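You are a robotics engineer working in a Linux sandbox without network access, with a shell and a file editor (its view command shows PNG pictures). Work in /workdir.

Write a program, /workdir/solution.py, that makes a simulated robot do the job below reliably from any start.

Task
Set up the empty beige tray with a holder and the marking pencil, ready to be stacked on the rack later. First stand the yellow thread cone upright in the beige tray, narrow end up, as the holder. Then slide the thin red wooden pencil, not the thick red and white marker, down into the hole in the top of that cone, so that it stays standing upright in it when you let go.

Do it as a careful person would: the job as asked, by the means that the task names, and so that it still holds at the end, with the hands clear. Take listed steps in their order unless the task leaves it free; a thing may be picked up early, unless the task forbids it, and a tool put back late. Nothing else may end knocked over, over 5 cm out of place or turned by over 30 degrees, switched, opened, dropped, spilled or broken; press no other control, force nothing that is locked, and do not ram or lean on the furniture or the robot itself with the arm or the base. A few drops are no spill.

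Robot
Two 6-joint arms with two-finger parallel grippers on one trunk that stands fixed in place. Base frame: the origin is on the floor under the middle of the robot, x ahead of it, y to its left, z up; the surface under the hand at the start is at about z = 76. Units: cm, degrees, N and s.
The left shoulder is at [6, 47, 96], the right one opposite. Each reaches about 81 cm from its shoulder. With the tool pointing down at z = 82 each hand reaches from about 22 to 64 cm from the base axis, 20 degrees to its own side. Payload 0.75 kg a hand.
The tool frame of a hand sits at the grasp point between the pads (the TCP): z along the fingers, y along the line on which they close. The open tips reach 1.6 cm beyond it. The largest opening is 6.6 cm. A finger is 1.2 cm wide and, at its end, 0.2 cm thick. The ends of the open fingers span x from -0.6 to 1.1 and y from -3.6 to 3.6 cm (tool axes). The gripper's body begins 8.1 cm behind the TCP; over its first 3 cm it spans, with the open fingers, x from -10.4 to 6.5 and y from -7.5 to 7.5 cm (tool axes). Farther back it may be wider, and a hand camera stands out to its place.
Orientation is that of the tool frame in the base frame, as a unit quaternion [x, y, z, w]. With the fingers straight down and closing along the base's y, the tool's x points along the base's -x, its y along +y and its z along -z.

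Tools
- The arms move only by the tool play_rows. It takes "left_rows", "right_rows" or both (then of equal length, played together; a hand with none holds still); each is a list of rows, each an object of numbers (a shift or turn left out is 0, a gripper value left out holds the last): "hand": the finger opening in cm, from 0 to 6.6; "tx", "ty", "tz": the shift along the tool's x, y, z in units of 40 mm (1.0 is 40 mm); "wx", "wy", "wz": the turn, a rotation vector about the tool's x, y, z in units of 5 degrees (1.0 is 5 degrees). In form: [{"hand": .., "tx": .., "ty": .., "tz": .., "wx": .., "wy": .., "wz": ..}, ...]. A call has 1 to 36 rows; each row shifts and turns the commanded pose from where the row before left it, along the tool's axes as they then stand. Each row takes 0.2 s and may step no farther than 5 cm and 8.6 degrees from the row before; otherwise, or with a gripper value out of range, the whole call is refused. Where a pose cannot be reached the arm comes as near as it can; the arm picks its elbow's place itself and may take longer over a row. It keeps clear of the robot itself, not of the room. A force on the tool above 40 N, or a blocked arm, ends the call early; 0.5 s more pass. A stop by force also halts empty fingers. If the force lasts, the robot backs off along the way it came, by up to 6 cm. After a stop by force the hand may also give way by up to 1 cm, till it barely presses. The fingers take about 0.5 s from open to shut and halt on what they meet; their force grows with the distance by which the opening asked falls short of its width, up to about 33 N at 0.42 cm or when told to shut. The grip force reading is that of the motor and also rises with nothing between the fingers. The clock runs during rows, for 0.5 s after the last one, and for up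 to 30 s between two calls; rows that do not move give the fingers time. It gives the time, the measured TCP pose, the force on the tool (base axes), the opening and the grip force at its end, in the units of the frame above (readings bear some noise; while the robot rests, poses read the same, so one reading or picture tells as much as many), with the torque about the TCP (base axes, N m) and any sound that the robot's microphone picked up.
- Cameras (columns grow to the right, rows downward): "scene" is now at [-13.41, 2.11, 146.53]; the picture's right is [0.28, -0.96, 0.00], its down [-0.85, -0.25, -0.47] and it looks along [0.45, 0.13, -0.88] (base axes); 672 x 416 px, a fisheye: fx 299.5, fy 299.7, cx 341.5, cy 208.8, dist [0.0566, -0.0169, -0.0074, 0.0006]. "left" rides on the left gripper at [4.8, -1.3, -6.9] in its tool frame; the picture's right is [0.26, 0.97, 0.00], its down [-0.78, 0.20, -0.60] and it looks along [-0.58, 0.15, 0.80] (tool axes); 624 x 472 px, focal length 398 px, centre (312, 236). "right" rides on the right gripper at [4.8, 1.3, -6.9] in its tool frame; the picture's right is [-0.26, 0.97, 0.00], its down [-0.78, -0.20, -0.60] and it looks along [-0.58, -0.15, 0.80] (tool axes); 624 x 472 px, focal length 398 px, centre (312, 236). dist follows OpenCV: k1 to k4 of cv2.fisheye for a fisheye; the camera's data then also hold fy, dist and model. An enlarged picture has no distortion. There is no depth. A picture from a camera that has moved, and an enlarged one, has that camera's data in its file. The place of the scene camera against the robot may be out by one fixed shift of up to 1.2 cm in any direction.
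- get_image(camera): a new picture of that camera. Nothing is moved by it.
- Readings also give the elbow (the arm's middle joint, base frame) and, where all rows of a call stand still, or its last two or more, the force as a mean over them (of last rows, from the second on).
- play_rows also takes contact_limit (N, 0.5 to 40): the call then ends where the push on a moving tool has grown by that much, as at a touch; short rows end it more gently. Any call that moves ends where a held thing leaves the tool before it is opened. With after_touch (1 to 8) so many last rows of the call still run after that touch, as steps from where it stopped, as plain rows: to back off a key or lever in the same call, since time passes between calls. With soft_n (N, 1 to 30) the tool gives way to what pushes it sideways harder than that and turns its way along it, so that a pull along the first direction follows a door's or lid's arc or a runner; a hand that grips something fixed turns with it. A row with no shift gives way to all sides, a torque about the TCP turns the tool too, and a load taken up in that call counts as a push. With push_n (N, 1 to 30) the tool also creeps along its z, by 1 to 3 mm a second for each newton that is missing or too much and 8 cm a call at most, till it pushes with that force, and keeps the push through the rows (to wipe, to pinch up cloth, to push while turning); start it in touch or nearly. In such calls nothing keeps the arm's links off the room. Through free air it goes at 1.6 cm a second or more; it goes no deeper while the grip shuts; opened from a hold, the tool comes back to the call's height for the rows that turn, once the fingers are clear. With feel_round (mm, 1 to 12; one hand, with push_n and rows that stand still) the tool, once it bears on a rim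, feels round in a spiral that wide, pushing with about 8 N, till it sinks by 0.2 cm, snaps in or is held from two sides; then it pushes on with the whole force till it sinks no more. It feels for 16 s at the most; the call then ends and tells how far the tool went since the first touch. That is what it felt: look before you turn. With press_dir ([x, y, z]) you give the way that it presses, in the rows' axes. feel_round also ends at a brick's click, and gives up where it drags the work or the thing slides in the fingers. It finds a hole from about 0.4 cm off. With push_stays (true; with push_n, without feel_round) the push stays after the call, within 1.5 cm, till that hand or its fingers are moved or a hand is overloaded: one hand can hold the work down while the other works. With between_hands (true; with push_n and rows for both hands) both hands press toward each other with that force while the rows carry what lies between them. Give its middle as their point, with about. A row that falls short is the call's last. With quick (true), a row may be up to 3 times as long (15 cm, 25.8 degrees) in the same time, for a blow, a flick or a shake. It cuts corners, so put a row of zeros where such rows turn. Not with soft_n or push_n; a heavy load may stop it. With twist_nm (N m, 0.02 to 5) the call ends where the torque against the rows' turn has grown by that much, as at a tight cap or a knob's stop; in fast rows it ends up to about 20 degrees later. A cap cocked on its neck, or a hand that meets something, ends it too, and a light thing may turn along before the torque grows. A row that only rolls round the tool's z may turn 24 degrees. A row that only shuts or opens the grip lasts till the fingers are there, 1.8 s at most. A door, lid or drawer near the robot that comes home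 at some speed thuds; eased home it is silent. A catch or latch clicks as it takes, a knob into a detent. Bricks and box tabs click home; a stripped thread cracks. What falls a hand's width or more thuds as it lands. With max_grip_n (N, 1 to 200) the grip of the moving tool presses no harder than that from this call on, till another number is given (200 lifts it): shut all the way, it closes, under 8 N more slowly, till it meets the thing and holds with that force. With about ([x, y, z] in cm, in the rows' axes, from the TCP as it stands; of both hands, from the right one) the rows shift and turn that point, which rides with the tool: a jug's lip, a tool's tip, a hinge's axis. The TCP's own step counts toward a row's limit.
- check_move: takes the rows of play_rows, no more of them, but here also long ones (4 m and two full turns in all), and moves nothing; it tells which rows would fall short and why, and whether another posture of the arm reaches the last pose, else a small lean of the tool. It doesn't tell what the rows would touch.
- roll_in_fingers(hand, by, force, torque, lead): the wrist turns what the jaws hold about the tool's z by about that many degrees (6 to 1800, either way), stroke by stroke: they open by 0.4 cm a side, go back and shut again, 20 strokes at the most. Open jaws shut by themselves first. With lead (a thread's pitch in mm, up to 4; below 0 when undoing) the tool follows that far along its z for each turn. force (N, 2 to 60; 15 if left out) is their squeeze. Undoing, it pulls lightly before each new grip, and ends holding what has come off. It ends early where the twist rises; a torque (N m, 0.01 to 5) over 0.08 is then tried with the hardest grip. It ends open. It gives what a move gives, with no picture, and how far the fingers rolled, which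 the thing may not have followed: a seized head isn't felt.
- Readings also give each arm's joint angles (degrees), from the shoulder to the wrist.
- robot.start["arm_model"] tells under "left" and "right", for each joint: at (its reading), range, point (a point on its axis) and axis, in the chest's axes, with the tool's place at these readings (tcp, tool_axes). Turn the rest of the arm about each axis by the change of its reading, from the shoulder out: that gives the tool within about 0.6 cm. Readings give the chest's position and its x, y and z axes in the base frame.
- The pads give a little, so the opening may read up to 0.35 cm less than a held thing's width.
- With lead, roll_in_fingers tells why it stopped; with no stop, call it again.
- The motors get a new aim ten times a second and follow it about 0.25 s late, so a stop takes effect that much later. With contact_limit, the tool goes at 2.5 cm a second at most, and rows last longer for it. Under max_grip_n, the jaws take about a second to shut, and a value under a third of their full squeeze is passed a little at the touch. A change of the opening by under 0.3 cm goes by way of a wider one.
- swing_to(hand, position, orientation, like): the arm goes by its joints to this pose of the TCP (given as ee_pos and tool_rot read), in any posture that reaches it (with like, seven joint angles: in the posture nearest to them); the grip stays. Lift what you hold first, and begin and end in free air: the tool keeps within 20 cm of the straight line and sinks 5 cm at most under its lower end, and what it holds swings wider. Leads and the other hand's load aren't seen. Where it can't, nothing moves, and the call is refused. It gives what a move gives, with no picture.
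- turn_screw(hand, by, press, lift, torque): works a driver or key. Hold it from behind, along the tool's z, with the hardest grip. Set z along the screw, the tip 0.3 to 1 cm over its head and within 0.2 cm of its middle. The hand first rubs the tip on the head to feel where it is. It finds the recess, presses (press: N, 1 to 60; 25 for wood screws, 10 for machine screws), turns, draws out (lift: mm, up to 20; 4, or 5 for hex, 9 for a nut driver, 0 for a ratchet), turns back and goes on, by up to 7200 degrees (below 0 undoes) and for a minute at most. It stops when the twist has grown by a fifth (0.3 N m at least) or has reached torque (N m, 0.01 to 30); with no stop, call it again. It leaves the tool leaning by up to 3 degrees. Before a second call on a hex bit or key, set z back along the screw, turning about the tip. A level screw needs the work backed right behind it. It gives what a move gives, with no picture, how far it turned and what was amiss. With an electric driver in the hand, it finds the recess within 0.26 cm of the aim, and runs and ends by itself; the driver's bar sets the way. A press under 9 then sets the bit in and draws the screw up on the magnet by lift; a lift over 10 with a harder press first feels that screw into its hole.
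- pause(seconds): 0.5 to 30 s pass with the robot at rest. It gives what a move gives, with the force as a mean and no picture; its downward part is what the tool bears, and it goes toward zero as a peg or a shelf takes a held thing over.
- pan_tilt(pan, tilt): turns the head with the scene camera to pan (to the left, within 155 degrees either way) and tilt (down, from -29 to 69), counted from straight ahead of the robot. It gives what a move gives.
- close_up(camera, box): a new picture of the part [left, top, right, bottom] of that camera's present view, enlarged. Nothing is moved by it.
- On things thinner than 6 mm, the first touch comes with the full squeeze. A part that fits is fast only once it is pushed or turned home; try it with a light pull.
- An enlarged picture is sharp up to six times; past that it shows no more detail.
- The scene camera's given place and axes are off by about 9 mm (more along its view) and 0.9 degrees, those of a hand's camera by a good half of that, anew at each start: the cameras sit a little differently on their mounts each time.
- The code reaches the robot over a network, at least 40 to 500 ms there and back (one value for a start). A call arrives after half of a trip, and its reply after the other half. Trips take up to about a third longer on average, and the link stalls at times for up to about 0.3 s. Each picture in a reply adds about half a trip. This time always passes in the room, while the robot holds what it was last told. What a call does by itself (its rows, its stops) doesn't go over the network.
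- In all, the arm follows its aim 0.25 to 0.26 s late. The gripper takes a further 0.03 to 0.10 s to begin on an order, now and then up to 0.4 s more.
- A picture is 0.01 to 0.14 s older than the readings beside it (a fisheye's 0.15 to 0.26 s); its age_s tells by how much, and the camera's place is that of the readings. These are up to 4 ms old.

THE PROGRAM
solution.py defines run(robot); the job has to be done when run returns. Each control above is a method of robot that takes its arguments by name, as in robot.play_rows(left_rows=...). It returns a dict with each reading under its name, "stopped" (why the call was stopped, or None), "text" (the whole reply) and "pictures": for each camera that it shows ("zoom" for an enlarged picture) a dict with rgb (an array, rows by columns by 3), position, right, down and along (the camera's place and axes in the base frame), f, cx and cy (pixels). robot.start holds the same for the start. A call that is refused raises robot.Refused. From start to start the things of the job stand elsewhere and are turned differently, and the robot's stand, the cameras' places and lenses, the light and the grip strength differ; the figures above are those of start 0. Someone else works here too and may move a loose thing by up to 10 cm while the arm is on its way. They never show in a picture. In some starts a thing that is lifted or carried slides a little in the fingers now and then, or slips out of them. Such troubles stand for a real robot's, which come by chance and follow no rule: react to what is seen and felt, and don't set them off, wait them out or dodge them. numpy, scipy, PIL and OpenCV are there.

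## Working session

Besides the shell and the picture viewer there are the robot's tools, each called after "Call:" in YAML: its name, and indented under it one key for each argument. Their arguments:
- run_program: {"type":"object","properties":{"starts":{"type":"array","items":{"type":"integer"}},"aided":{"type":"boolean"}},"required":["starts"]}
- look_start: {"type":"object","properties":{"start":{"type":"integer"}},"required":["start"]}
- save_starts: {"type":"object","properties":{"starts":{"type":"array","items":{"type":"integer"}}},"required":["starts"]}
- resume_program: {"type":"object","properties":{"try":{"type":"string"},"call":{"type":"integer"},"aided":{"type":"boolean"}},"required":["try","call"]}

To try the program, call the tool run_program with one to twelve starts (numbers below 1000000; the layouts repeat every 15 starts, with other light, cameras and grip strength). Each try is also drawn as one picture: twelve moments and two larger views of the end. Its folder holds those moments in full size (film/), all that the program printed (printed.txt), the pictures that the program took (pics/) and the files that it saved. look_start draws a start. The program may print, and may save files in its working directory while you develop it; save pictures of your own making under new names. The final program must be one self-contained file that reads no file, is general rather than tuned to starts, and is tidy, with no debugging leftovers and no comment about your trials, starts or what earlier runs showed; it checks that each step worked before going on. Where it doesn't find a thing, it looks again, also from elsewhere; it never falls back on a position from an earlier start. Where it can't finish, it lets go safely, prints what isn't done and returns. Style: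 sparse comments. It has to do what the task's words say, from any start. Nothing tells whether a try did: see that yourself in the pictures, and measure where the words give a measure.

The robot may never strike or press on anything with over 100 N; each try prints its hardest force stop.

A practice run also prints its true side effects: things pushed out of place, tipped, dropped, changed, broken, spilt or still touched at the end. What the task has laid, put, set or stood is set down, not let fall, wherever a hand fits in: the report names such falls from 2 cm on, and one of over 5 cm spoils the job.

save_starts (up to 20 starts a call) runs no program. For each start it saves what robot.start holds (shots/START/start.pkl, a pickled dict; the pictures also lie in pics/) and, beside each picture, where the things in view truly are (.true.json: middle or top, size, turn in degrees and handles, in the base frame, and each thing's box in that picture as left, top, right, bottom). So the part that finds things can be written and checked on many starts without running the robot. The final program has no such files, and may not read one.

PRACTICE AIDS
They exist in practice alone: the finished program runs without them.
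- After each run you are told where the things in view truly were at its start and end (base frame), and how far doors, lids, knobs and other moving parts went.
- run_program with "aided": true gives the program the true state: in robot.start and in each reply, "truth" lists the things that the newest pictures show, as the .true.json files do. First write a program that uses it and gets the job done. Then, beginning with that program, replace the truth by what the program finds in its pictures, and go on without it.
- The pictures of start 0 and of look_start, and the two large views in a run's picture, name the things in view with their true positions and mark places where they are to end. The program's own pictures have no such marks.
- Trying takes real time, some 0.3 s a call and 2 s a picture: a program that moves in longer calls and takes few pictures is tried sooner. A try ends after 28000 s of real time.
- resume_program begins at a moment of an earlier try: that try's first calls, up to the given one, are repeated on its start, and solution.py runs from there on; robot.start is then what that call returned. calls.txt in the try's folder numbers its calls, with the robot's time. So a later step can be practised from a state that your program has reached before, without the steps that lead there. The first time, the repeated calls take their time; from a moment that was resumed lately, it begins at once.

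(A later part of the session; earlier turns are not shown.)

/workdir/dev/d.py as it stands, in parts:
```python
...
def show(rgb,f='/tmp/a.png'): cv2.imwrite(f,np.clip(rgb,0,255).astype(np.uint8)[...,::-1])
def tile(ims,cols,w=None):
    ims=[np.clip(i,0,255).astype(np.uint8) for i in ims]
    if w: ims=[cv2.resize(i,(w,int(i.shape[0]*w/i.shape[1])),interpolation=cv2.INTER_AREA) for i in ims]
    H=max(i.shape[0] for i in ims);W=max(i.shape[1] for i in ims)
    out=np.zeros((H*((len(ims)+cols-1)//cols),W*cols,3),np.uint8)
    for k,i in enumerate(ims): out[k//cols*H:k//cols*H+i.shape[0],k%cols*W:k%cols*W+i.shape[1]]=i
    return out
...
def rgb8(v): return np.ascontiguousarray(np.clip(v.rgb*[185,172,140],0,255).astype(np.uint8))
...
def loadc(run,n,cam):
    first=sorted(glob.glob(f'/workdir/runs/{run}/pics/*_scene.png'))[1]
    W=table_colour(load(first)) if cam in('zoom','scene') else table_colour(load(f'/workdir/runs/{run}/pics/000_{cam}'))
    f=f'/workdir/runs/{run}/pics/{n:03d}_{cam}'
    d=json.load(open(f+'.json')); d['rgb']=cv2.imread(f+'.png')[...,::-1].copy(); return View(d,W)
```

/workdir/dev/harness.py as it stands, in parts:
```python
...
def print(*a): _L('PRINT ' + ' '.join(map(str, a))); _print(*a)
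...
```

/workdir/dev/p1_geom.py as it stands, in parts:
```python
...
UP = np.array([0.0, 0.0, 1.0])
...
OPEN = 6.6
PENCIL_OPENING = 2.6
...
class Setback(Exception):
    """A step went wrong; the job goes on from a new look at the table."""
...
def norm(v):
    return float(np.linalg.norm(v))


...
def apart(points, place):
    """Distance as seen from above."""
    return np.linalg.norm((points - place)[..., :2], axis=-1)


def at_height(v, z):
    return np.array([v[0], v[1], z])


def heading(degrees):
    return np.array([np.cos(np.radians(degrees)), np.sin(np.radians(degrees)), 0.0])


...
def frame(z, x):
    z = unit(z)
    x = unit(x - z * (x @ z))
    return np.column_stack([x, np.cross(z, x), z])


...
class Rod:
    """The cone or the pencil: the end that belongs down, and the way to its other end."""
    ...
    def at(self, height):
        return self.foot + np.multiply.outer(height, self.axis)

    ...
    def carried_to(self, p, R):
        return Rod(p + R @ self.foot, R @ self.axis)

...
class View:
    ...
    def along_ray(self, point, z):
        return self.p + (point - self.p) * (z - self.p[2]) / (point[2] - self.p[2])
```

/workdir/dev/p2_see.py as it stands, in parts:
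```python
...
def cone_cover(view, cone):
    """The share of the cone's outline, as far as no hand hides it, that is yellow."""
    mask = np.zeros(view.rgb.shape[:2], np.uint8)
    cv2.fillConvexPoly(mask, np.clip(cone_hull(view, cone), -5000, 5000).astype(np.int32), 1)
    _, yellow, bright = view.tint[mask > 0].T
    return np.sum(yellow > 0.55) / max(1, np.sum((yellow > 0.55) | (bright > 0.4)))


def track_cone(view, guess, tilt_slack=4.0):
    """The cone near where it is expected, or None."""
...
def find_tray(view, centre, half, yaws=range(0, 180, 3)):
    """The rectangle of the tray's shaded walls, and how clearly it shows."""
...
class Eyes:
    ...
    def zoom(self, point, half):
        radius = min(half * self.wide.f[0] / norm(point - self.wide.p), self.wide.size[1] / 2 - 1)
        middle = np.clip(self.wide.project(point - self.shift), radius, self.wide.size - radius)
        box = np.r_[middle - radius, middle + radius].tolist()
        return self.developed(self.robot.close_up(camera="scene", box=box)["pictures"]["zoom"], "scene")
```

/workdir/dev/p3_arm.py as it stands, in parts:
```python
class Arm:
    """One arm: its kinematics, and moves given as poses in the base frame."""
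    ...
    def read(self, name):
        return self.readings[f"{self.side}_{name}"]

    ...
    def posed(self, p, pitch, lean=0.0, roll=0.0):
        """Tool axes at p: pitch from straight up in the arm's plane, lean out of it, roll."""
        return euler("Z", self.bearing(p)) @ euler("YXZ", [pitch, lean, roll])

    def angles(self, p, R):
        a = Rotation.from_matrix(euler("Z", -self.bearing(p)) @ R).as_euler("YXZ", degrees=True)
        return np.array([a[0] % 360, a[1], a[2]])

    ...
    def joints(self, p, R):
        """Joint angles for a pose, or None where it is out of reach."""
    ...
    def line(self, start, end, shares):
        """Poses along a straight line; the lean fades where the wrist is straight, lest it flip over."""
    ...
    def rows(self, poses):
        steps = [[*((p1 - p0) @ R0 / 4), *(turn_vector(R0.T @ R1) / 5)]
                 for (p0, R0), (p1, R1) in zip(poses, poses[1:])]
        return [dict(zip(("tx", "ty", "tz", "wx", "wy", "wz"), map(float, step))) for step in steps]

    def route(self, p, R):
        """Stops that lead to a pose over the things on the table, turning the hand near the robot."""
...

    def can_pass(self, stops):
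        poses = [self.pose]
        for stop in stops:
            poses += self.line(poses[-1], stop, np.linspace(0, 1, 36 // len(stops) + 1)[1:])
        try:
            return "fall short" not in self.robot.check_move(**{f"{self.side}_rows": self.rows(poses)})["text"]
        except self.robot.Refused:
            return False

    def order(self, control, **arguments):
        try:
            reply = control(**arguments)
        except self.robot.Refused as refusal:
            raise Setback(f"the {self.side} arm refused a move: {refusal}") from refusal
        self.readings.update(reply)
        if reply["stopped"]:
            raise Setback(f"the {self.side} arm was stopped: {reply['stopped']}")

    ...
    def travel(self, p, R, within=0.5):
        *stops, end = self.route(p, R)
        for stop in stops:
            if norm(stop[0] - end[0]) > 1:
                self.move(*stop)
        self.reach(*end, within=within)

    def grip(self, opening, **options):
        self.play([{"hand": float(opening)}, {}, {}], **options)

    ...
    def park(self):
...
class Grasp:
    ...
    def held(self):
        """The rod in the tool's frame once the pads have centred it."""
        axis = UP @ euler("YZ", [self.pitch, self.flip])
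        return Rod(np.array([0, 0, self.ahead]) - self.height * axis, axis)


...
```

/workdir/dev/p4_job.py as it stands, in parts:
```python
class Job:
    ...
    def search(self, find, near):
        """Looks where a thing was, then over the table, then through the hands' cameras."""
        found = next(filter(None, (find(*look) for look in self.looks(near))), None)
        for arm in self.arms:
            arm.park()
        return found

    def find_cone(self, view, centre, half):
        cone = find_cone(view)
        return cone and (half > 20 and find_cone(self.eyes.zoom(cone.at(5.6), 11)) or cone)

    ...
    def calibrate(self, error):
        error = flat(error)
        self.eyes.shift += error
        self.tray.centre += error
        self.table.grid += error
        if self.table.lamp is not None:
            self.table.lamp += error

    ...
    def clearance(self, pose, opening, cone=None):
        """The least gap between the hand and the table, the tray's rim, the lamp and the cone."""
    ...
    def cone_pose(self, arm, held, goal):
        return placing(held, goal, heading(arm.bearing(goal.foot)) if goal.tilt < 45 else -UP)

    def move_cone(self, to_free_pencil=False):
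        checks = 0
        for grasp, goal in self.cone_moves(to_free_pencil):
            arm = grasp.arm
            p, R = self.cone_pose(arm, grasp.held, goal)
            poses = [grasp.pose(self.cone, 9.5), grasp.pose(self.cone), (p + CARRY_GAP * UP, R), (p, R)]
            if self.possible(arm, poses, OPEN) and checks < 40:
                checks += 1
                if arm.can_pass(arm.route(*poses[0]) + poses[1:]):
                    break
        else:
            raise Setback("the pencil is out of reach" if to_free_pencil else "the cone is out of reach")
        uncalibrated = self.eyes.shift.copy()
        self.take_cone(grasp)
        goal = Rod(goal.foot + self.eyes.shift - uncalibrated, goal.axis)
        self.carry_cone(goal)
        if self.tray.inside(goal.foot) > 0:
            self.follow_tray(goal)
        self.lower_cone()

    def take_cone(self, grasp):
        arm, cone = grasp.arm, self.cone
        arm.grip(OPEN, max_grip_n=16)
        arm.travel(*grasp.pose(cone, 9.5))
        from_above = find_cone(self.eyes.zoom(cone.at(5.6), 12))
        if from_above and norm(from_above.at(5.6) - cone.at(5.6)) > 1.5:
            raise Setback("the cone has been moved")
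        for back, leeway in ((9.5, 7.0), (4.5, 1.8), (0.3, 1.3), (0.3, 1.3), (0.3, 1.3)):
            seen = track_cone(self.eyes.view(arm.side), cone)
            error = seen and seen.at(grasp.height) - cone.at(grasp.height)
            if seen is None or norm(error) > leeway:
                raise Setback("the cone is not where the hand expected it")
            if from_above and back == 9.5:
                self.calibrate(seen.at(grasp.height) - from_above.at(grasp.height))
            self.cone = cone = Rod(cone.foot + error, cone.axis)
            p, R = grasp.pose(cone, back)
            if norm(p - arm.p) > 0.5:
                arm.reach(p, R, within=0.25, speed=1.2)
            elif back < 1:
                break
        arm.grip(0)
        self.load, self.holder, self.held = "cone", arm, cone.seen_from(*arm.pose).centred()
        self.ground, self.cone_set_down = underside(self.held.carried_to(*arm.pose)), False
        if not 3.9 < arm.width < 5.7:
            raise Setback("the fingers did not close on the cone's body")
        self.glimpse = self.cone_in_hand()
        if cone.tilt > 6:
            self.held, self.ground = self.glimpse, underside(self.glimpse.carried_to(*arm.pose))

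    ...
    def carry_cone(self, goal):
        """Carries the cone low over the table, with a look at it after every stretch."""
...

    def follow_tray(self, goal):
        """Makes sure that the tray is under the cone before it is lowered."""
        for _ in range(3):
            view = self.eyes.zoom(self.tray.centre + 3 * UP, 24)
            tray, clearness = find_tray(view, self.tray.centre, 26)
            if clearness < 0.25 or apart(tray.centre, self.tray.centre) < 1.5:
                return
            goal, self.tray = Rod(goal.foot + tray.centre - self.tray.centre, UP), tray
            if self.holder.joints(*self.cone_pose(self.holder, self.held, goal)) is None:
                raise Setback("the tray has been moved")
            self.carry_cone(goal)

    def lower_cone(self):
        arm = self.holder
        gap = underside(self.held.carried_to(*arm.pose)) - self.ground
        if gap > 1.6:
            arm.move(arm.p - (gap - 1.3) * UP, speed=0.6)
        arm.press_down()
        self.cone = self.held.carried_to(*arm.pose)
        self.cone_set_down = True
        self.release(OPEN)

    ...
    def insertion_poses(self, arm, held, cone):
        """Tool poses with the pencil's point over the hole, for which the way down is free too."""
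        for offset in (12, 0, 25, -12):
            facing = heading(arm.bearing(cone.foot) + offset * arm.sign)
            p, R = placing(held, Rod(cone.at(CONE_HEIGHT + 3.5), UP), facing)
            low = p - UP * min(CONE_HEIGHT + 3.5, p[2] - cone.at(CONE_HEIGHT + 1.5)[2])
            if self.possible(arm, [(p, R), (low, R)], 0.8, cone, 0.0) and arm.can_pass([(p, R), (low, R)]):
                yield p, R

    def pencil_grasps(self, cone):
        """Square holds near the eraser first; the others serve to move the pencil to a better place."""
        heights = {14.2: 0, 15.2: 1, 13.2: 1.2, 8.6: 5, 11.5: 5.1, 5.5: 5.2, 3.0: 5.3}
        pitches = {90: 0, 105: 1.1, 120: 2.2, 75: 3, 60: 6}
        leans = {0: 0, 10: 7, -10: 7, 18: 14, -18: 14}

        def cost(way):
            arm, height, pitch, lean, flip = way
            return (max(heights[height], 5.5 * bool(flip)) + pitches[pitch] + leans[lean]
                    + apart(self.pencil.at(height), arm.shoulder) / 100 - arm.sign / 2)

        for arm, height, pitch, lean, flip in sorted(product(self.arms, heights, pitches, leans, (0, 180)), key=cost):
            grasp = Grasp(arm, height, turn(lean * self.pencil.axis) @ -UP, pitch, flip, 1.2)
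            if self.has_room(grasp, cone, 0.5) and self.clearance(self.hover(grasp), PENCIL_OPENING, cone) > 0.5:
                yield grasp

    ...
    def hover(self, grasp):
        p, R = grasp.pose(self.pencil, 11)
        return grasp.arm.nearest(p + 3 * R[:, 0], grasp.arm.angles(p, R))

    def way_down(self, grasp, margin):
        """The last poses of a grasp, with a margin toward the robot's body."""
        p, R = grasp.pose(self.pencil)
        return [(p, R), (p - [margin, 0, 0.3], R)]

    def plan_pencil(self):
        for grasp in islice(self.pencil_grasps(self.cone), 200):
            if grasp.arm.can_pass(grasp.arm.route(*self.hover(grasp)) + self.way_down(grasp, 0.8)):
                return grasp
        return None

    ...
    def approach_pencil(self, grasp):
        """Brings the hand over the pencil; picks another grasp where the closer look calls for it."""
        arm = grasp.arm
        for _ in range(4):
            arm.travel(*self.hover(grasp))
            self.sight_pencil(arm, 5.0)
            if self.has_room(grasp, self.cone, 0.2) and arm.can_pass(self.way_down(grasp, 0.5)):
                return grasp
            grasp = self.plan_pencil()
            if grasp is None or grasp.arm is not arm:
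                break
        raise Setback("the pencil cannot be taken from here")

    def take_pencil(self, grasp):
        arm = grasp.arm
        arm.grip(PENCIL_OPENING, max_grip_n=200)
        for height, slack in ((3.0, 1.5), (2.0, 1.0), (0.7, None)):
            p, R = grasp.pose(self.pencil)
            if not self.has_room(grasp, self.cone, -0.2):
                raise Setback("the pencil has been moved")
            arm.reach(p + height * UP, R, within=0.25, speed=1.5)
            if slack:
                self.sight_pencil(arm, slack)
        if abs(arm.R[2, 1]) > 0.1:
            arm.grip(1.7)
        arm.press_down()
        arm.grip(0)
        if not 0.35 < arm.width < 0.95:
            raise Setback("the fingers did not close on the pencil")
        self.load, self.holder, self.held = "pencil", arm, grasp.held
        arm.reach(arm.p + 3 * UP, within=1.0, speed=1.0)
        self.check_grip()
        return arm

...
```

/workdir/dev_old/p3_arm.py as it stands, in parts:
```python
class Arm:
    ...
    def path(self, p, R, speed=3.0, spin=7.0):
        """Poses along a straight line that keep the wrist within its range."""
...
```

```bash
cd /workdir && cat > /tmp/t1.py <<'E'
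exec(open('/workdir/dev/d.py').read())
import re
ims=[]
for r in sorted(glob.glob('/workdir/runs/01[012]_*')):
    run=os.path.basename(r)
    L=open(r+'/log.txt').read().splitlines()
    zs=sorted(int(os.path.basename(f)[:3]) for f in glob.glob(r+'/pics/*_zoom.png'))
    for i,l in enumerate(L):
        if 'follow_tray(' in l:
            n=int(l.split()[0])
            tc=eval(re.search(r'T thread cone (.*)',[x for x in L[:i] if 'T thread cone' in x][-1]).group(1))
            tt=eval(re.search(r'T button tray (.*)',[x for x in L[:i] if 'T button tray' in x][-1]).group(1))
            z=[k for k in zs if k>n][0]
            v=loadc(run,z,'zoom')
            tray,cl=find_tray(v,at_height(tt[0],76),26)
            g=Rod(np.array(tc[0])-5.8*UP+[1,-1,0],UP)
            s=track_cone(v,g,2.0)
            if s is None: print(run,n,z,'None',round(cl,2))
            else:
                q=v.along_ray(s.at(5.8),tc[0][2])
                print(run,n,z,'rel err',(q-tray.centre)[:2]-(np.array(tc[0])-tt[0])[:2],'true off',(np.array(tc[0])-tt[0])[:2],round(cl,2),'cover',round(cone_cover(v,s),2))
            ims.append(rgb8(v))
show(tile(ims[:20],5,300))
E
./py /tmp/t1.py
```

```text
010_start1 37 46 rel err [ 0.56 -0.13] true off [-0.6  0.3] 0.42 cover 0.75
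010_start2 33 41 rel err [-0.04  0.02] true off [ 0.1 -0.6] 0.5 cover 0.93
010_start4 73 89 None 0.41
010_start5 95 114 rel err [-0.02  0.04] true off [0.  2.5] 0.44 cover 0.87
010_start7 58 70 rel err [0.06 0.45] true off [ 0.9 -1.1] 0.44 cover 0.71
011_start10 41 50 rel err [0.61 0.07] true off [ 0. -1.] 0.49 cover 0.77
011_start11 38 45 rel err [0.16 0.06] true off [ 0.3 -0.9] 0.42 cover 0.77
011_start13 41 49 rel err [ 0.02 -0.19] true off [-1.7  1.1] 0.43 cover 0.86
011_start20 41 49 rel err [-0.04 -0.04] true off [ 0.1 -0.2] 0.65 cover 0.8
011_start5 67 80 rel err [0.22 0.05] true off [-0.5 -0.4] 0.66 cover 0.71
011_start8 50 60 rel err [ 0.18 -0.1 ] true off [-0.3  0.3] 0.65 cover 0.73
011_start9 51 61 rel err [ 0.14 -0.09] true off [-0.2  0.4] 0.69 cover 0.89
012_start20 53 63 None 0.63
012_start23 38 45 rel err [ 0.23 -0.12] true off [ 0.7 -0.8] 0.63 cover 0.91
012_start35 42 51 rel err [ 0.27 -0.21] true off [ 4.7 -0.2] 0.8 cover 0.8
012_start35 110 131 rel err [ 0.26 -0.19] true off [-1.2  0.6] 0.64 cover 0.82
012_start5 36 43 rel err [0.13 0.03] true off [-0.7 -0.5] 0.69 cover 0.79
012_start8 38 46 rel err [ 0.04 -0.09] true off [-0.2  0.3] 0.69 cover 0.88
```

View /tmp/a.png

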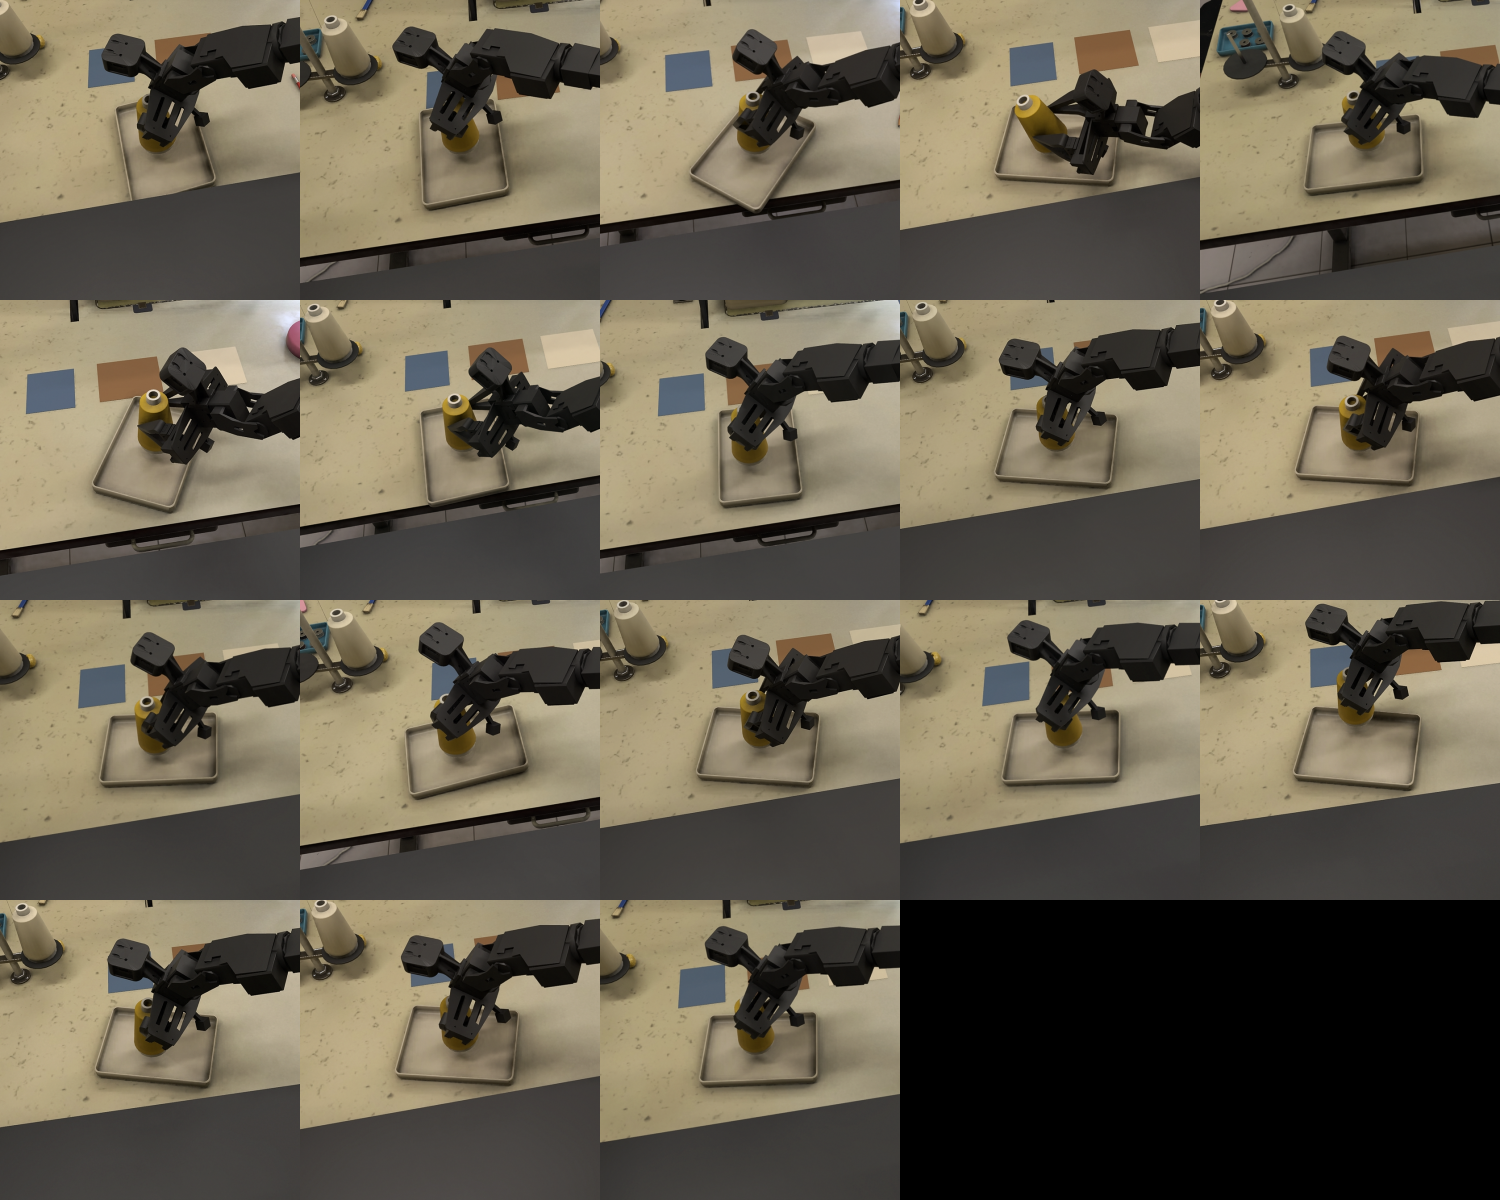

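```bash
cd /workdir && ls dev; cat dev/e8.py
```

```text
d.py
e2.py
e3.py
e4.py
e5.py
e6.py
e7.py
e8.py
ej.py
harness.py
lib0.py
mont.py
p1_geom.py
p2_see.py
p3_arm.py
p4_job.py
import re
def run(robot):
    arm=Arm(robot,dict(robot.start),'right'); arm.park()
    for y in (-45,-38,-30,-20,-8):
      out=[]
      for hx in (90,-90,180,135,225):
        for lean in (0,5,10):
          R=turn([0,lean,0])@frame(-UP,heading(hx)); p=np.array([28.,y,77.5])
          a=arm.angles(p,R); R=arm.posed(p,*a)
          poses=[arm.pose]+arm.line(arm.pose,(p+15*UP,R),np.linspace(0,1,6)[1:])+[(p,R)]+[(p-[0.3*i,0,0],R) for i in range(1,30)]
          t=robot.check_move(right_rows=arm.rows(poses))['text']
          m=re.search(r'fall short: row (\d+)',t)
          out.append(f"{hx}/{lean}:"+(f"{28-0.3*(int(m.group(1))-7):.1f}" if m else 'ok'))
      print(y,' '.join(out))
```

```bash
cd /workdir && cat > dev/e9.py <<'E'
import re
def run(robot):
    arm=Arm(robot,dict(robot.start),'right'); arm.park()
    for w in (6.6,4.6,2.6,0):
     arm.grip(w)
     for y in (-38,-20):
      out=[]
      for hx in (90,-90):
        for z in (77.5,76.8):
          R=frame(-UP,heading(hx)); p=np.array([28.,y,z])
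          a=arm.angles(p,R); R=arm.posed(p,*a)
          poses=[arm.pose]+arm.line(arm.pose,(p+15*UP,R),np.linspace(0,1,6)[1:])+[(p,R)]+[(p-[0.3*i,0,0],R) for i in range(1,30)]
          t=robot.check_move(right_rows=arm.rows(poses))['text']
          m=re.search(r'fall short: row (\d+)',t)
          out.append(f"{hx}/{z}:"+(f"{28-0.3*(int(m.group(1))-7):.1f}" if m else 'ok'))
      print(w,y,' '.join(out))
    print(t[:600])
E
./build e9.py
```

```text
1370 solution.py
```

Call:
run_program:
  starts: [5]
  aided: true

```text
start 5: the program ran to its end; ended at 16 s after 37 calls; force stops 0; side effects: none; picture: runs/014_start5/film.png
truly, at the start (base frame, cm): thread cone middle [26.5, -15.8, 81.8], turned 59.0 degrees; button tray middle [31.1, 4.0, 77.0], turned 76.0 degrees; pencil middle [23.0, -33.9, 76.4], turned 82.0 degrees; thread cone middle [53.0, 24.0, 88.2], turned 90.0 degrees; full bobbin middle [65.3, 40.0, 76.8], turned 90.0 degrees; empty bobbin middle [65.3, 36.8, 76.8], turned 90.0 degrees; bobbin tray middle [67.0, 40.0, 76.8], turned 94.0 degrees; empty bobbin middle [68.7, 43.2, 76.8], turned 90.0 degrees; full bobbin middle [68.7, 40.0, 76.8], turned 90.0 degrees; full bobbin middle [68.7, 36.8, 76.8], turned 90.0 degrees
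truly, at the end (base frame, cm): thread cone middle [26.5, -15.8, 81.8], turned 59.0 degrees; button tray middle [31.1, 4.0, 77.0], turned 76.0 degrees; pencil middle [23.0, -33.9, 76.4], turned 82.0 degrees; thread cone middle [53.0, 24.0, 88.2], turned 90.0 degrees; marker pen middle [32.5, -52.8, 76.9], turned 90.0 degrees; full bobbin middle [65.3, 40.0, 76.8], turned 90.0 degrees; empty bobbin middle [65.3, 36.8, 76.8], turned 90.0 degrees; bobbin tray middle [67.0, 40.0, 76.8], turned 94.0 degrees; empty bobbin middle [68.7, 43.2, 76.8], turned 90.0 degrees; lamp gooseneck middle [62.8, -45.7, 92.3], turned to 0.2 degrees (shut 0.0, open -30.0); full bobbin middle [68.7, 40.0, 76.8], turned 90.0 degrees; full bobbin middle [68.7, 36.8, 76.8], turned 90.0 degrees; pattern weight middle [51.0, -60.0, 78.2], turned 90.0 degrees; gooseneck lamp middle [54.5, -44.5, 77.7], turned 90.0 degrees
truly, parts that move: lamp gooseneck turns from 0 (shut) to -30 (open) degrees: 0.2 at the start, 0.2 to 0.2 on the way, 0.2 at the end; lamp button slides from 0 (shut) to 2 (open) mm: -0 at the start, -0 to -0 on the way, -0 at the end
6.6 -38 90/77.5:23.2 90/76.8:23.2 -90/77.5:23.2 -90/76.8:23.2
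6.6 -20 90/77.5:23.2 90/76.8:23.2 -90/77.5:23.2 -90/76.8:23.2
4.6 -38 90/77.5:22.6 90/76.8:22.6 -90/77.5:22.3 -90/76.8:22.3
4.6 -20 90/77.5:22.3 90/76.8:22.3 -90/77.5:22.3 -90/76.8:22.3
2.6 -38 90/77.5:22.6 90/76.8:22.6 -90/77.5:22.3 -90/76.8:22.3
2.6 -20 90/77.5:21.1 90/76.8:21.1 -90/77.5:21.1 -90/76.8:21.1
0 -38 90/77.5:22.3 90/76.8:22.6 -90/77.5:22.0 -90/76.8:22.3
0 -20 90/77.5:19.6 90/76.8:19.6 -90/77.5:19.6 -90/76.8:19.6
right hand would fall short: row 35 (row 35: the arm would meet the robot's body; short by 0.6 cm and 0.0 degrees; no clear posture reaches the last pose from here; it does with the tool turned by [-11.0, 11.0, 0.0] degrees about the base axes)
```

```bash
cd /workdir && python3 - <<'E'
import re
p='dev/p4_job.py'; s=open(p).read()
old=s[s.index("        from_above = find_cone(self.eyes.zoom(cone.at(5.6), 12))\n"):s.index("            self.cone = cone = Rod(cone.foot + error, cone.axis)")]
new='''        for back, leeway in ((9.5, 7.0), (4.5, 1.8), (0.3, 1.3), (0.3, 1.3), (0.3, 1.3)):
            seen = track_cone(self.eyes.view(arm.side), cone)
            error = seen and seen.at(grasp.height) - cone.at(grasp.height)
            if seen is None or norm(error) > leeway:
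                raise Setback("the cone is not where the hand expected it")
            from_above = back == 9.5 and find_cone(self.eyes.zoom(cone.at(5.6), 12))
            if from_above:
                if norm(from_above.at(5.6) - cone.at(5.6)) > 1.2:
                    raise Setback("the cone has been moved")
                self.calibrate(error)
'''
s=s.replace(old,new)
old=s[s.index("    def follow_tray(self, goal):"):s.index("    def lower_cone(self):")]
new='''    def follow_tray(self, goal):
        """Makes sure that the tray is under the cone before it is lowered."""
        offset = goal.foot - self.tray.centre
        for _ in range(3):
            view = self.eyes.zoom(self.tray.centre + 3 * UP, 24)
            tray, clearness = find_tray(view, self.tray.centre, 26)
            self.tray = tray if clearness > 0.25 else self.tray
            cone = self.held.carried_to(*self.holder.pose)
            seen = track_cone(view, cone, 2.0)
            if seen:
                self.calibrate(cone.at(3.0) - view.along_ray(seen.at(3.0), cone.at(3.0)[2]))
            goal = Rod(self.tray.centre + offset, UP)
            if apart(goal.foot, cone.foot) < 1.3:
                return
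            if self.holder.joints(*self.cone_pose(self.holder, self.held, goal)) is None:
                raise Setback("the tray has been moved")
            self.carry_cone(goal)

'''
s=s.replace(old,new)
s=s.replace("arm.can_pass(arm.route(*poses[0]) + poses[1:])","arm.can_pass(arm.route(*poses[0]) + poses[1:], OPEN)")
s=s.replace("arm.can_pass([(p, R), (low, R)])","arm.can_pass([(p, R), (low, R)], 0.8)")
s=s.replace("self.way_down(grasp, 0.8)):","self.way_down(grasp, 0.8), PENCIL_OPENING):")
s=s.replace("arm.can_pass(self.way_down(grasp, 0.5))","arm.can_pass(self.way_down(grasp, 0.5), PENCIL_OPENING)")
open(p,'w').write(s)
p='dev/p3_arm.py'; s=open(p).read()
old=s[s.index("    def can_pass(self, stops):"):s.index("    def order(self")]
new='''    def can_pass(self, stops, opening):
        poses = [self.pose]
        for stop in stops:
            poses += self.line(poses[-1], stop, np.linspace(0, 1, 36 // len(stops) + 1)[1:])
        rows = [dict(row, hand=opening) for row in self.rows(poses)]
        try:
            return "fall short" not in self.robot.check_move(**{f"{self.side}_rows": rows})["text"]
        except self.robot.Refused:
            return False

'''
s=s.replace(old,new)
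open(p,'w').write(s)
E
cat > dev/e9.py <<'E'
import re
def run(robot):
    arm=Arm(robot,dict(robot.start),'right'); arm.park()
    for w in (6.6,2.6):
     for y in (-38,-28,-20):
      out=[]
      for hx in (90,-90):
        for z in (77.5,):
          R=frame(-UP,heading(hx)); p=np.array([28.,y,z])
          a=arm.angles(p,R); R=arm.posed(p,*a)
          poses=[arm.pose]+arm.line(arm.pose,(p+15*UP,R),np.linspace(0,1,6)[1:])+[(p,R)]+[(p-[0.3*i,0,0],R) for i in range(1,30)]
          t=robot.check_move(right_rows=[dict(r,hand=w) for r in arm.rows(poses)])['text']
          m=re.search(r'fall short: row (\d+)',t)
          out.append(f"{hx}/{z}:"+(f"{28-0.3*(int(m.group(1))-7):.1f}" if m else 'ok'))
      print(w,y,' '.join(out))
E
./build e9.py
```

```text
1375 solution.py
```

Call:
run_program:
  starts: [5]
  aided: true

```text
start 5: the program ran to its end; ended at 6 s after 13 calls; force stops 0; side effects: none; picture: runs/015_start5/film.png
truly, at the start (base frame, cm): thread cone middle [26.5, -15.8, 81.8], turned 59.0 degrees; button tray middle [31.1, 4.0, 77.0], turned 76.0 degrees; pencil middle [23.0, -33.9, 76.4], turned 82.0 degrees; thread cone middle [53.0, 24.0, 88.2], turned 90.0 degrees; full bobbin middle [65.3, 40.0, 76.8], turned 90.0 degrees; empty bobbin middle [65.3, 36.8, 76.8], turned 90.0 degrees; bobbin tray middle [67.0, 40.0, 76.8], turned 94.0 degrees; empty bobbin middle [68.7, 43.2, 76.8], turned 90.0 degrees; full bobbin middle [68.7, 40.0, 76.8], turned 90.0 degrees; full bobbin middle [68.7, 36.8, 76.8], turned 90.0 degrees
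truly, at the end (base frame, cm): thread cone middle [26.5, -15.8, 81.8], turned 59.0 degrees; button tray middle [31.1, 4.0, 77.0], turned 76.0 degrees; pencil middle [23.0, -33.9, 76.4], turned 82.0 degrees; thread cone middle [53.0, 24.0, 88.2], turned 90.0 degrees; marker pen middle [32.5, -52.8, 76.9], turned 90.0 degrees; full bobbin middle [65.3, 40.0, 76.8], turned 90.0 degrees; empty bobbin middle [65.3, 36.8, 76.8], turned 90.0 degrees; bobbin tray middle [67.0, 40.0, 76.8], turned 94.0 degrees; empty bobbin middle [68.7, 43.2, 76.8], turned 90.0 degrees; lamp gooseneck middle [62.8, -45.7, 92.3], turned to 0.2 degrees (shut 0.0, open -30.0); full bobbin middle [68.7, 40.0, 76.8], turned 90.0 degrees; full bobbin middle [68.7, 36.8, 76.8], turned 90.0 degrees; pattern weight middle [51.0, -60.0, 78.2], turned 90.0 degrees; lamp button middle [56.1, -44.5, 79.7], slid to -0.0 (shut 0.0, open 0.2); gooseneck lamp middle [54.5, -44.5, 77.7], turned 90.0 degrees
truly, parts that move: lamp gooseneck turns from 0 (shut) to -30 (open) degrees: 0.2 at the start, 0.2 to 0.2 on the way, 0.2 at the end; lamp button slides from 0 (shut) to 2 (open) mm: -0 at the start, -0 to -0 on the way, -0 at the end
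6.6 -38 90/77.5:23.2 -90/77.5:23.2
6.6 -28 90/77.5:23.2 -90/77.5:23.2
6.6 -20 90/77.5:23.2 -90/77.5:23.2
2.6 -38 90/77.5:23.2 -90/77.5:23.2
2.6 -28 90/77.5:23.2 -90/77.5:23.2
2.6 -20 90/77.5:23.2 -90/77.5:23.2
```

```bash
cd /workdir && python3 - <<'E'
p='dev/p4_job.py'; s=open(p).read()
s=s.replace("arm.can_pass([(p, R), (low, R)], 0.8)","arm.can_pass([(p, R), (low, R)])")
s=s.replace("self.clearance(self.hover(grasp), PENCIL_OPENING, cone)","self.clearance(self.hover(grasp), OPEN, cone)")
s=s.replace('''        for _ in range(4):
            arm.travel(*self.hover(grasp))''','''        for _ in range(4):
            arm.grip(OPEN, max_grip_n=200)
            arm.travel(*self.hover(grasp))''')
s=s.replace('''        arm.grip(PENCIL_OPENING, max_grip_n=200)
''','')
open(p,'w').write(s)
p='dev/p3_arm.py'; s=open(p).read()
old=s[s.index("    def can_pass(self, stops, opening):"):s.index("    def order(self")]
new='''    def can_pass(self, stops, opening=None):
        """Whether the arm reaches these poses; the robot judges that with the fingers as they stand."""
        if opening and abs(self.width - opening) > 0.3:
            self.grip(opening)
        poses = [self.pose]
        for stop in stops:
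            poses += self.line(poses[-1], stop, np.linspace(0, 1, 36 // len(stops) + 1)[1:])
        try:
            return "fall short" not in self.robot.check_move(**{f"{self.side}_rows": self.rows(poses)})["text"]
        except self.robot.Refused:
            return False

'''
s=s.replace(old,new)
open(p,'w').write(s)
E
./build
```

```text
1362 solution.py
```

Call:
run_program:
  starts: [5,20,35,50,65,3]
  aided: true

```text
start 5: the program ran to its end; ended at 268 s after 188 calls; force stops 0; side effects: none; picture: runs/016_start5/film.png
truly, at the start (base frame, cm): thread cone middle [26.5, -15.8, 81.8], turned 59.0 degrees; button tray middle [31.1, 4.0, 77.0], turned 76.0 degrees; pencil middle [23.0, -33.9, 76.4], turned 82.0 degrees; thread cone middle [53.0, 24.0, 88.2], turned 90.0 degrees; full bobbin middle [65.3, 40.0, 76.8], turned 90.0 degrees; empty bobbin middle [65.3, 36.8, 76.8], turned 90.0 degrees; bobbin tray middle [67.0, 40.0, 76.8], turned 94.0 degrees; empty bobbin middle [68.7, 43.2, 76.8], turned 90.0 degrees; full bobbin middle [68.7, 40.0, 76.8], turned 90.0 degrees; full bobbin middle [68.7, 36.8, 76.8], turned 90.0 degrees
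truly, at the end (base frame, cm): thread cone middle [31.3, 3.2, 82.2], turned 95.0 degrees; button tray middle [31.0, 4.1, 77.0], turned 76.0 degrees; pencil middle [31.4, 3.1, 85.0], turned 149.0 degrees; marker pen middle [32.5, -52.8, 76.9], turned 90.0 degrees; lamp gooseneck middle [62.8, -45.7, 92.3], turned to 0.2 degrees (shut 0.0, open -30.0); pattern weight middle [51.0, -60.0, 78.2], turned 90.0 degrees; thread cone middle [53.0, 24.0, 88.2], turned 90.0 degrees; lamp button middle [56.1, -44.5, 79.7], slid to -0.0 (shut 0.0, open 0.2); gooseneck lamp middle [54.5, -44.5, 77.7], turned 90.0 degrees
truly, parts that move: lamp gooseneck turns from 0 (shut) to -30 (open) degrees: 0.2 at the start, 0.2 to 0.2 on the way, 0.2 at the end; lamp button slides from 0 (shut) to 2 (open) mm: -0 at the start, -0 to -0 on the way, -0 at the end
Setback: the cone is not where the hand expected it
Setback: the cone has slid in the fingers
Done: the cone stands in the tray and the pencil stands in the cone.

start 20: the program ran to its end; ended at 235 s after 183 calls; force stops 0; side effects: none; picture: runs/016_start20/film.png
truly, at the start (base frame, cm): thread cone middle [26.5, -15.8, 81.8], turned 59.0 degrees; button tray middle [31.1, 4.0, 77.0], turned 76.0 degrees; pencil middle [23.0, -33.9, 76.4], turned 81.0 degrees; thread cone middle [53.0, 24.0, 88.2], turned 90.0 degrees; full bobbin middle [65.3, 40.0, 76.8], turned 90.0 degrees; empty bobbin middle [65.3, 36.8, 76.8], turned 90.0 degrees; bobbin tray middle [67.0, 40.0, 76.8], turned 94.0 degrees; lamp gooseneck middle [62.8, -45.7, 92.3], turned to 0.2 degrees (shut 0.0, open -30.0); empty bobbin middle [68.7, 43.2, 76.8], turned 90.0 degrees; full bobbin middle [68.7, 40.0,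 76.8], turned 90.0 degrees; marker pen middle [32.5, -52.8, 76.9], turned 90.0 degrees; full bobbin middle [68.7, 36.8, 76.8], turned 90.0 degrees; lamp button middle [56.1, -44.5, 79.7], slid to -0.0 (shut 0.0, open 0.2)
truly, at the end (base frame, cm): thread cone middle [31.4, 4.3, 82.2], turned 63.0 degrees; button tray middle [31.1, 4.0, 77.0], turned 76.0 degrees; pencil middle [31.5, 4.2, 85.0], turned -179.0 degrees; marker pen middle [32.5, -52.8, 76.9], turned 90.0 degrees; lamp gooseneck middle [62.8, -45.7, 92.3], turned to 0.2 degrees (shut 0.0, open -30.0); pattern weight middle [51.0, -60.0, 78.2], turned 90.0 degrees; lamp button middle [56.1, -44.5, 79.7], slid to -0.0 (shut 0.0, open 0.2); thread cone middle [53.0, 24.0, 88.2], turned 90.0 degrees; gooseneck lamp middle [54.5, -44.5, 77.7], turned 90.0 degrees
truly, parts that move: lamp gooseneck turns from 0 (shut) to -30 (open) degrees: 0.2 at the start, 0.2 to 0.2 on the way, 0.2 at the end; lamp button slides from 0 (shut) to 2 (open) mm: -0 at the start, -0 to -0 on the way, -0 at the end
Done: the cone stands in the tray and the pencil stands in the cone.

start 35: the program ran to its end; ended at 263 s after 191 calls; force stops 0; side effects: none; picture: runs/016_start35/film.png
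truly, at the start (base frame, cm): thread cone middle [26.5, -15.8, 81.8], turned 59.0 degrees; button tray middle [31.1, 4.0, 77.0], turned 76.0 degrees; pencil middle [23.0, -33.9, 76.4], turned 82.0 degrees; lamp gooseneck middle [62.8, -45.7, 92.3], turned to 0.2 degrees (shut 0.0, open -30.0); thread cone middle [53.0, 24.0, 88.2], turned 90.0 degrees; marker pen middle [32.5, -52.8, 76.9], turned 90.0 degrees; lamp button middle [56.1, -44.5, 79.7], slid to -0.0 (shut 0.0, open 0.2); gooseneck lamp middle [54.5, -44.5, 77.7], turned 90.0 degrees; pattern weight middle [51.0, -60.0, 78.2], turned 90.0 degrees; pocket piece middle [51.5, -23.0, 76.0]; flat screwdriver middle [58.8, 30.0, 77.2], turned 92.0 degrees; full bobbin middle [65.3, 40.0, 76.8], turned 90.0 degrees
truly, at the end (base frame, cm): thread cone middle [31.4, 4.1, 82.2], turned 74.0 degrees; button tray middle [31.1, 4.0, 77.0], turned 76.0 degrees; pencil middle [31.4, 4.2, 85.0], turned -160.0 degrees; marker pen middle [32.5, -52.8, 76.9], turned 90.0 degrees; lamp gooseneck middle [62.8, -45.7, 92.3], turned to 0.2 degrees (shut 0.0, open -30.0); pattern weight middle [51.0, -60.0, 78.2], turned 90.0 degrees; thread cone middle [53.0, 24.0, 88.2], turned 90.0 degrees; lamp button middle [56.1, -44.5, 79.7], slid to -0.0 (shut 0.0, open 0.2); gooseneck lamp middle [54.5, -44.5, 77.7], turned 90.0 degrees
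truly, parts that move: lamp gooseneck turns from 0 (shut) to -30 (open) degrees: 0.2 at the start, 0.2 to 0.2 on the way, 0.2 at the end; lamp button slides from 0 (shut) to 2 (open) mm: -0 at the start, -0 to -0 on the way, -0 at the end
Setback: the cone has been moved
Done: the cone stands in the tray and the pencil stands in the cone.

start 50: the program ran to its end; ended at 176 s after 116 calls; force stops 0; side effects: none; picture: runs/016_start50/film.png
truly, at the start (base frame, cm): thread cone middle [26.5, -15.8, 81.8], turned 59.0 degrees; button tray middle [31.1, 4.0, 77.0], turned 76.0 degrees; pencil middle [23.0, -33.9, 76.4], turned 82.0 degrees; thread cone middle [53.0, 24.0, 88.2], turned 90.0 degrees; full bobbin middle [65.3, 40.0, 76.8], turned 90.0 degrees; empty bobbin middle [65.3, 36.8, 76.8], turned 90.0 degrees; bobbin tray middle [67.0, 40.0, 76.8], turned 94.0 degrees; empty bobbin middle [68.7, 43.2, 76.8], turned 90.0 degrees; full bobbin middle [68.7, 40.0, 76.8], turned 90.0 degrees; full bobbin middle [68.7, 36.8, 76.8], turned 90.0 degrees; marker pen middle [32.5, -52.8, 76.9], turned 90.0 degrees; lamp gooseneck middle [62.8, -45.7, 92.3], turned to 0.2 degrees (shut 0.0, open -30.0)
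truly, at the end (base frame, cm): thread cone middle [30.1, 5.2, 82.2], turned 73.0 degrees; button tray middle [31.1, 4.0, 77.0], turned 76.0 degrees; pencil middle [30.3, 5.4, 85.0], turned 177.0 degrees; marker pen middle [32.5, -52.8, 76.9], turned 90.0 degrees; lamp gooseneck middle [62.8, -45.7, 92.3], turned to 0.2 degrees (shut 0.0, open -30.0); pattern weight middle [51.0, -60.0, 78.2], turned 90.0 degrees; thread cone middle [53.0, 24.0, 88.2], turned 90.0 degrees; lamp button middle [56.1, -44.5, 79.7], slid to -0.0 (shut 0.0, open 0.2); gooseneck lamp middle [54.5, -44.5, 77.7], turned 90.0 degrees
truly, parts that move: lamp gooseneck turns from 0 (shut) to -30 (open) degrees: 0.2 at the start, 0.2 to 0.2 on the way, 0.2 at the end; lamp button slides from 0 (shut) to 2 (open) mm: -0 at the start, -0 to -0 on the way, -0 at the end; presser foot lifter turns from 0 (shut) to 70 (open) degrees: -0 at the start, -0 to -0 on the way, -0 at the end
Done: the cone stands in the tray and the pencil stands in the cone.

start 65: the program ran to its end; ended at 287 s after 177 calls; force stops 0; side effects: none; picture: runs/016_start65/film.png
truly, at the start (base frame, cm): thread cone middle [26.5, -15.8, 81.8], turned 59.0 degrees; button tray middle [31.1, 4.0, 77.0], turned 76.0 degrees; pencil middle [23.0, -33.9, 76.4], turned 82.0 degrees; thread cone middle [53.0, 24.0, 88.2], turned 90.0 degrees; flat screwdriver middle [58.8, 30.0, 77.2], turned 92.0 degrees; full bobbin middle [65.3, 40.0, 76.8], turned 90.0 degrees; empty bobbin middle [65.3, 36.8, 76.8], turned 90.0 degrees; bobbin tray middle [67.0, 40.0, 76.8], turned 94.0 degrees; empty bobbin middle [68.7, 43.2, 76.8], turned 90.0 degrees; full bobbin middle [68.7, 40.0, 76.8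], turned 90.0 degrees; full bobbin middle [68.7, 36.8, 76.8], turned 90.0 degrees; lamp gooseneck middle [62.8, -45.7, 92.3], turned to 0.2 degrees (shut 0.0, open -30.0)
truly, at the end (base frame, cm): thread cone middle [31.8, 5.0, 82.2], turned 66.0 degrees; button tray middle [31.1, 4.0, 77.0], turned 76.0 degrees; pencil middle [31.9, 5.1, 85.0], turned -179.0 degrees; marker pen middle [32.5, -52.8, 76.9], turned 90.0 degrees; lamp gooseneck middle [62.8, -45.7, 92.3], turned to 0.2 degrees (shut 0.0, open -30.0); pattern weight middle [51.0, -60.0, 78.2], turned 90.0 degrees; thread cone middle [53.0, 24.0, 88.2], turned 90.0 degrees; lamp button middle [56.1, -44.5, 79.7], slid to -0.0 (shut 0.0, open 0.2); gooseneck lamp middle [54.5, -44.5, 77.7], turned 90.0 degrees
truly, parts that move: lamp gooseneck turns from 0 (shut) to -30 (open) degrees: 0.2 at the start, 0.2 to 0.2 on the way, 0.2 at the end; lamp button slides from 0 (shut) to 2 (open) mm: -0 at the start, -0 to -0 on the way, -0 at the end
Done: the cone stands in the tray and the pencil stands in the cone.

start 3: the program ran to its end; ended at 187 s after 130 calls; force stops 0; side effects: none; picture: runs/016_start3/film.png
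truly, at the start (base frame, cm): thread cone middle [42.1, -3.7, 81.8], turned 64.0 degrees; button tray middle [46.4, 15.5, 77.0], turned -141.0 degrees; pencil middle [52.0, -20.4, 76.4], turned -155.0 degrees
truly, at the end (base frame, cm): thread cone middle [46.2, 15.9, 82.2], turned 74.0 degrees; button tray middle [46.5, 15.6, 77.0], turned -141.0 degrees; pencil middle [46.3, 15.9, 85.0], turned -158.0 degrees; marker pen middle [44.5, -42.0, 76.9], turned 90.0 degrees
truly, parts that move: table drawer slides from 0 (shut) to 220 (open) mm: 0 at the start, 0 to 0 on the way, 0 at the end; lamp button slides from 0 (shut) to 2 (open) mm: -0 at the start, -0 to -0 on the way, -0 at the end; lamp gooseneck turns from 0 (shut) to -30 (open) degrees: 0.2 at the start, 0.2 to 0.2 on the way, 0.2 at the end; presser foot slides from -1 (shut) to 11 (open) mm: 0.1 at the start, 0.1 to 0.1 on the way, 0.1 at the end
Setback: the cone is not where the hand expected it
Done: the cone stands in the tray and the pencil stands in the cone.
```

```bash
cd /workdir && for s in 5 20 35 50 65 3; do echo "== $s"; grep -E "plan_pencil ->|approach_pencil ->|calibrate\(|lay_pencil|PRINT" runs/016_start$s/log.txt | sed 's/  */ /g' | cut -c1-120; done
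```

```text
== 5
 14 18.6 PRINT Setback: the cone is not where the hand expected it
 25 35.6 calibrate([ 2.85 -0.56 -0.1 ])
 51 67.2 PRINT Setback: the cone has slid in the fingers
 73 92.7 plan_pencil -> Grasp(right,h14.2,side[ 0. 0. -1.],p75,f0,roll121)
 88 107.6 plan_pencil -> Grasp(right,h8.6,side[ 0. 0. -1.],p90,f0,roll144)
 96 120.0 approach_pencil -> Grasp(right,h8.6,side[ 0. 0. -1.],p90,f0,roll145)
109 141.0 lay_pencil()
129 172.7 plan_pencil -> Grasp(right,h14.2,side[ 0. 0. -1.],p90,f0,roll-47)
136 187.2 approach_pencil -> Grasp(right,h14.2,side[ 0. 0. -1.],p90,f0,roll-41)
188 265.7 PRINT Done: the cone stands in the tray and the pencil stands in the cone.
== 20
 15 18.1 calibrate([ 1.42 1.07 -0.64])
 42 44.2 calibrate([-0.57 -0.07 0. ])
 67 69.7 plan_pencil -> Grasp(right,h13.2,side[ 0. 0. -1.],p75,f0,roll129)
 83 83.6 plan_pencil -> Grasp(right,h5.5,side[ 0. 0. -1.],p90,f0,roll149)
 91 94.4 approach_pencil -> Grasp(right,h5.5,side[ 0. 0. -1.],p90,f0,roll150)
106 114.7 lay_pencil()
126 145.5 plan_pencil -> Grasp(right,h14.2,side[ 0. 0. -1.],p90,f0,roll-42)
133 159.2 approach_pencil -> Grasp(right,h14.2,side[ 0. 0. -1.],p90,f0,roll-39)
183 233.3 PRINT Done: the cone stands in the tray and the pencil stands in the cone.
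== 35
 15 16.3 PRINT Setback: the cone has been moved
 26 33.5 calibrate([ 0.67 0.37 -0.02])
 50 60.0 calibrate([-0.36 0.69 0. ])
 75 88.5 plan_pencil -> Grasp(right,h8.6,side[ 0. 0. -1.],p90,f0,roll137)
 92 104.7 plan_pencil -> Grasp(right,h5.5,side[ 0. 0. -1.],p90,f0,roll148)
100 116.9 approach_pencil -> Grasp(right,h5.5,side[ 0. 0. -1.],p90,f0,roll149)
112 135.9 lay_pencil()
132 167.9 plan_pencil -> Grasp(right,h14.2,side[ 0. 0. -1.],p90,f0,roll-44)
139 182.4 approach_pencil -> Grasp(right,h14.2,side[ 0. 0. -1.],p90,f0,roll-40)
191 260.8 PRINT Done: the cone stands in the tray and the pencil stands in the cone.
== 50
 15 19.7 calibrate([ 1.3 3.07 -0.26])
 37 44.5 calibrate([ 0.75 -0.9 0. ])
 61 73.4 plan_pencil -> Grasp(right,h14.2,side[ 0. 0. -1.],p75,f0,roll125)
 67 87.8 approach_pencil -> Grasp(right,h14.2,side[ 0. 0. -1.],p75,f0,roll132)
116 173.1 PRINT Done: the cone stands in the tray and the pencil stands in the cone.
== 65
 15 22.5 calibrate([ 0.08 1.78 -0.29])
 62 88.6 plan_pencil -> Grasp(right,h13.2,side[ 0. 0. -1.],p90,f0,roll129)
 76 103.7 plan_pencil -> Grasp(right,h8.6,side[ 0. 0. -1.],p90,f0,roll143)
 84 117.9 approach_pencil -> Grasp(right,h8.6,side[ 0. 0. -1.],p90,f0,roll144)
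 97 141.2 lay_pencil()
117 174.9 plan_pencil -> Grasp(right,h14.2,side[ 0. 0. -1.],p90,f0,roll-44)
124 193.6 approach_pencil -> Grasp(right,h14.2,side[ 0. 0. -1.],p90,f0,roll-40)
177 282.7 PRINT Done: the cone stands in the tray and the pencil stands in the cone.
== 3
 14 25.9 PRINT Setback: the cone is not where the hand expected it
 26 45.0 calibrate([ 2.78 -2. -0.4 ])
 70 100.5 plan_pencil -> Grasp(right,h14.2,side[ 0. 0. -1.],p90,f0,roll3)
 76 109.6 approach_pencil -> Grasp(right,h14.2,side[ 0. 0. -1.],p90,f0,roll4)
130 185.7 PRINT Done: the cone stands in the tray and the pencil stands in the cone.
```

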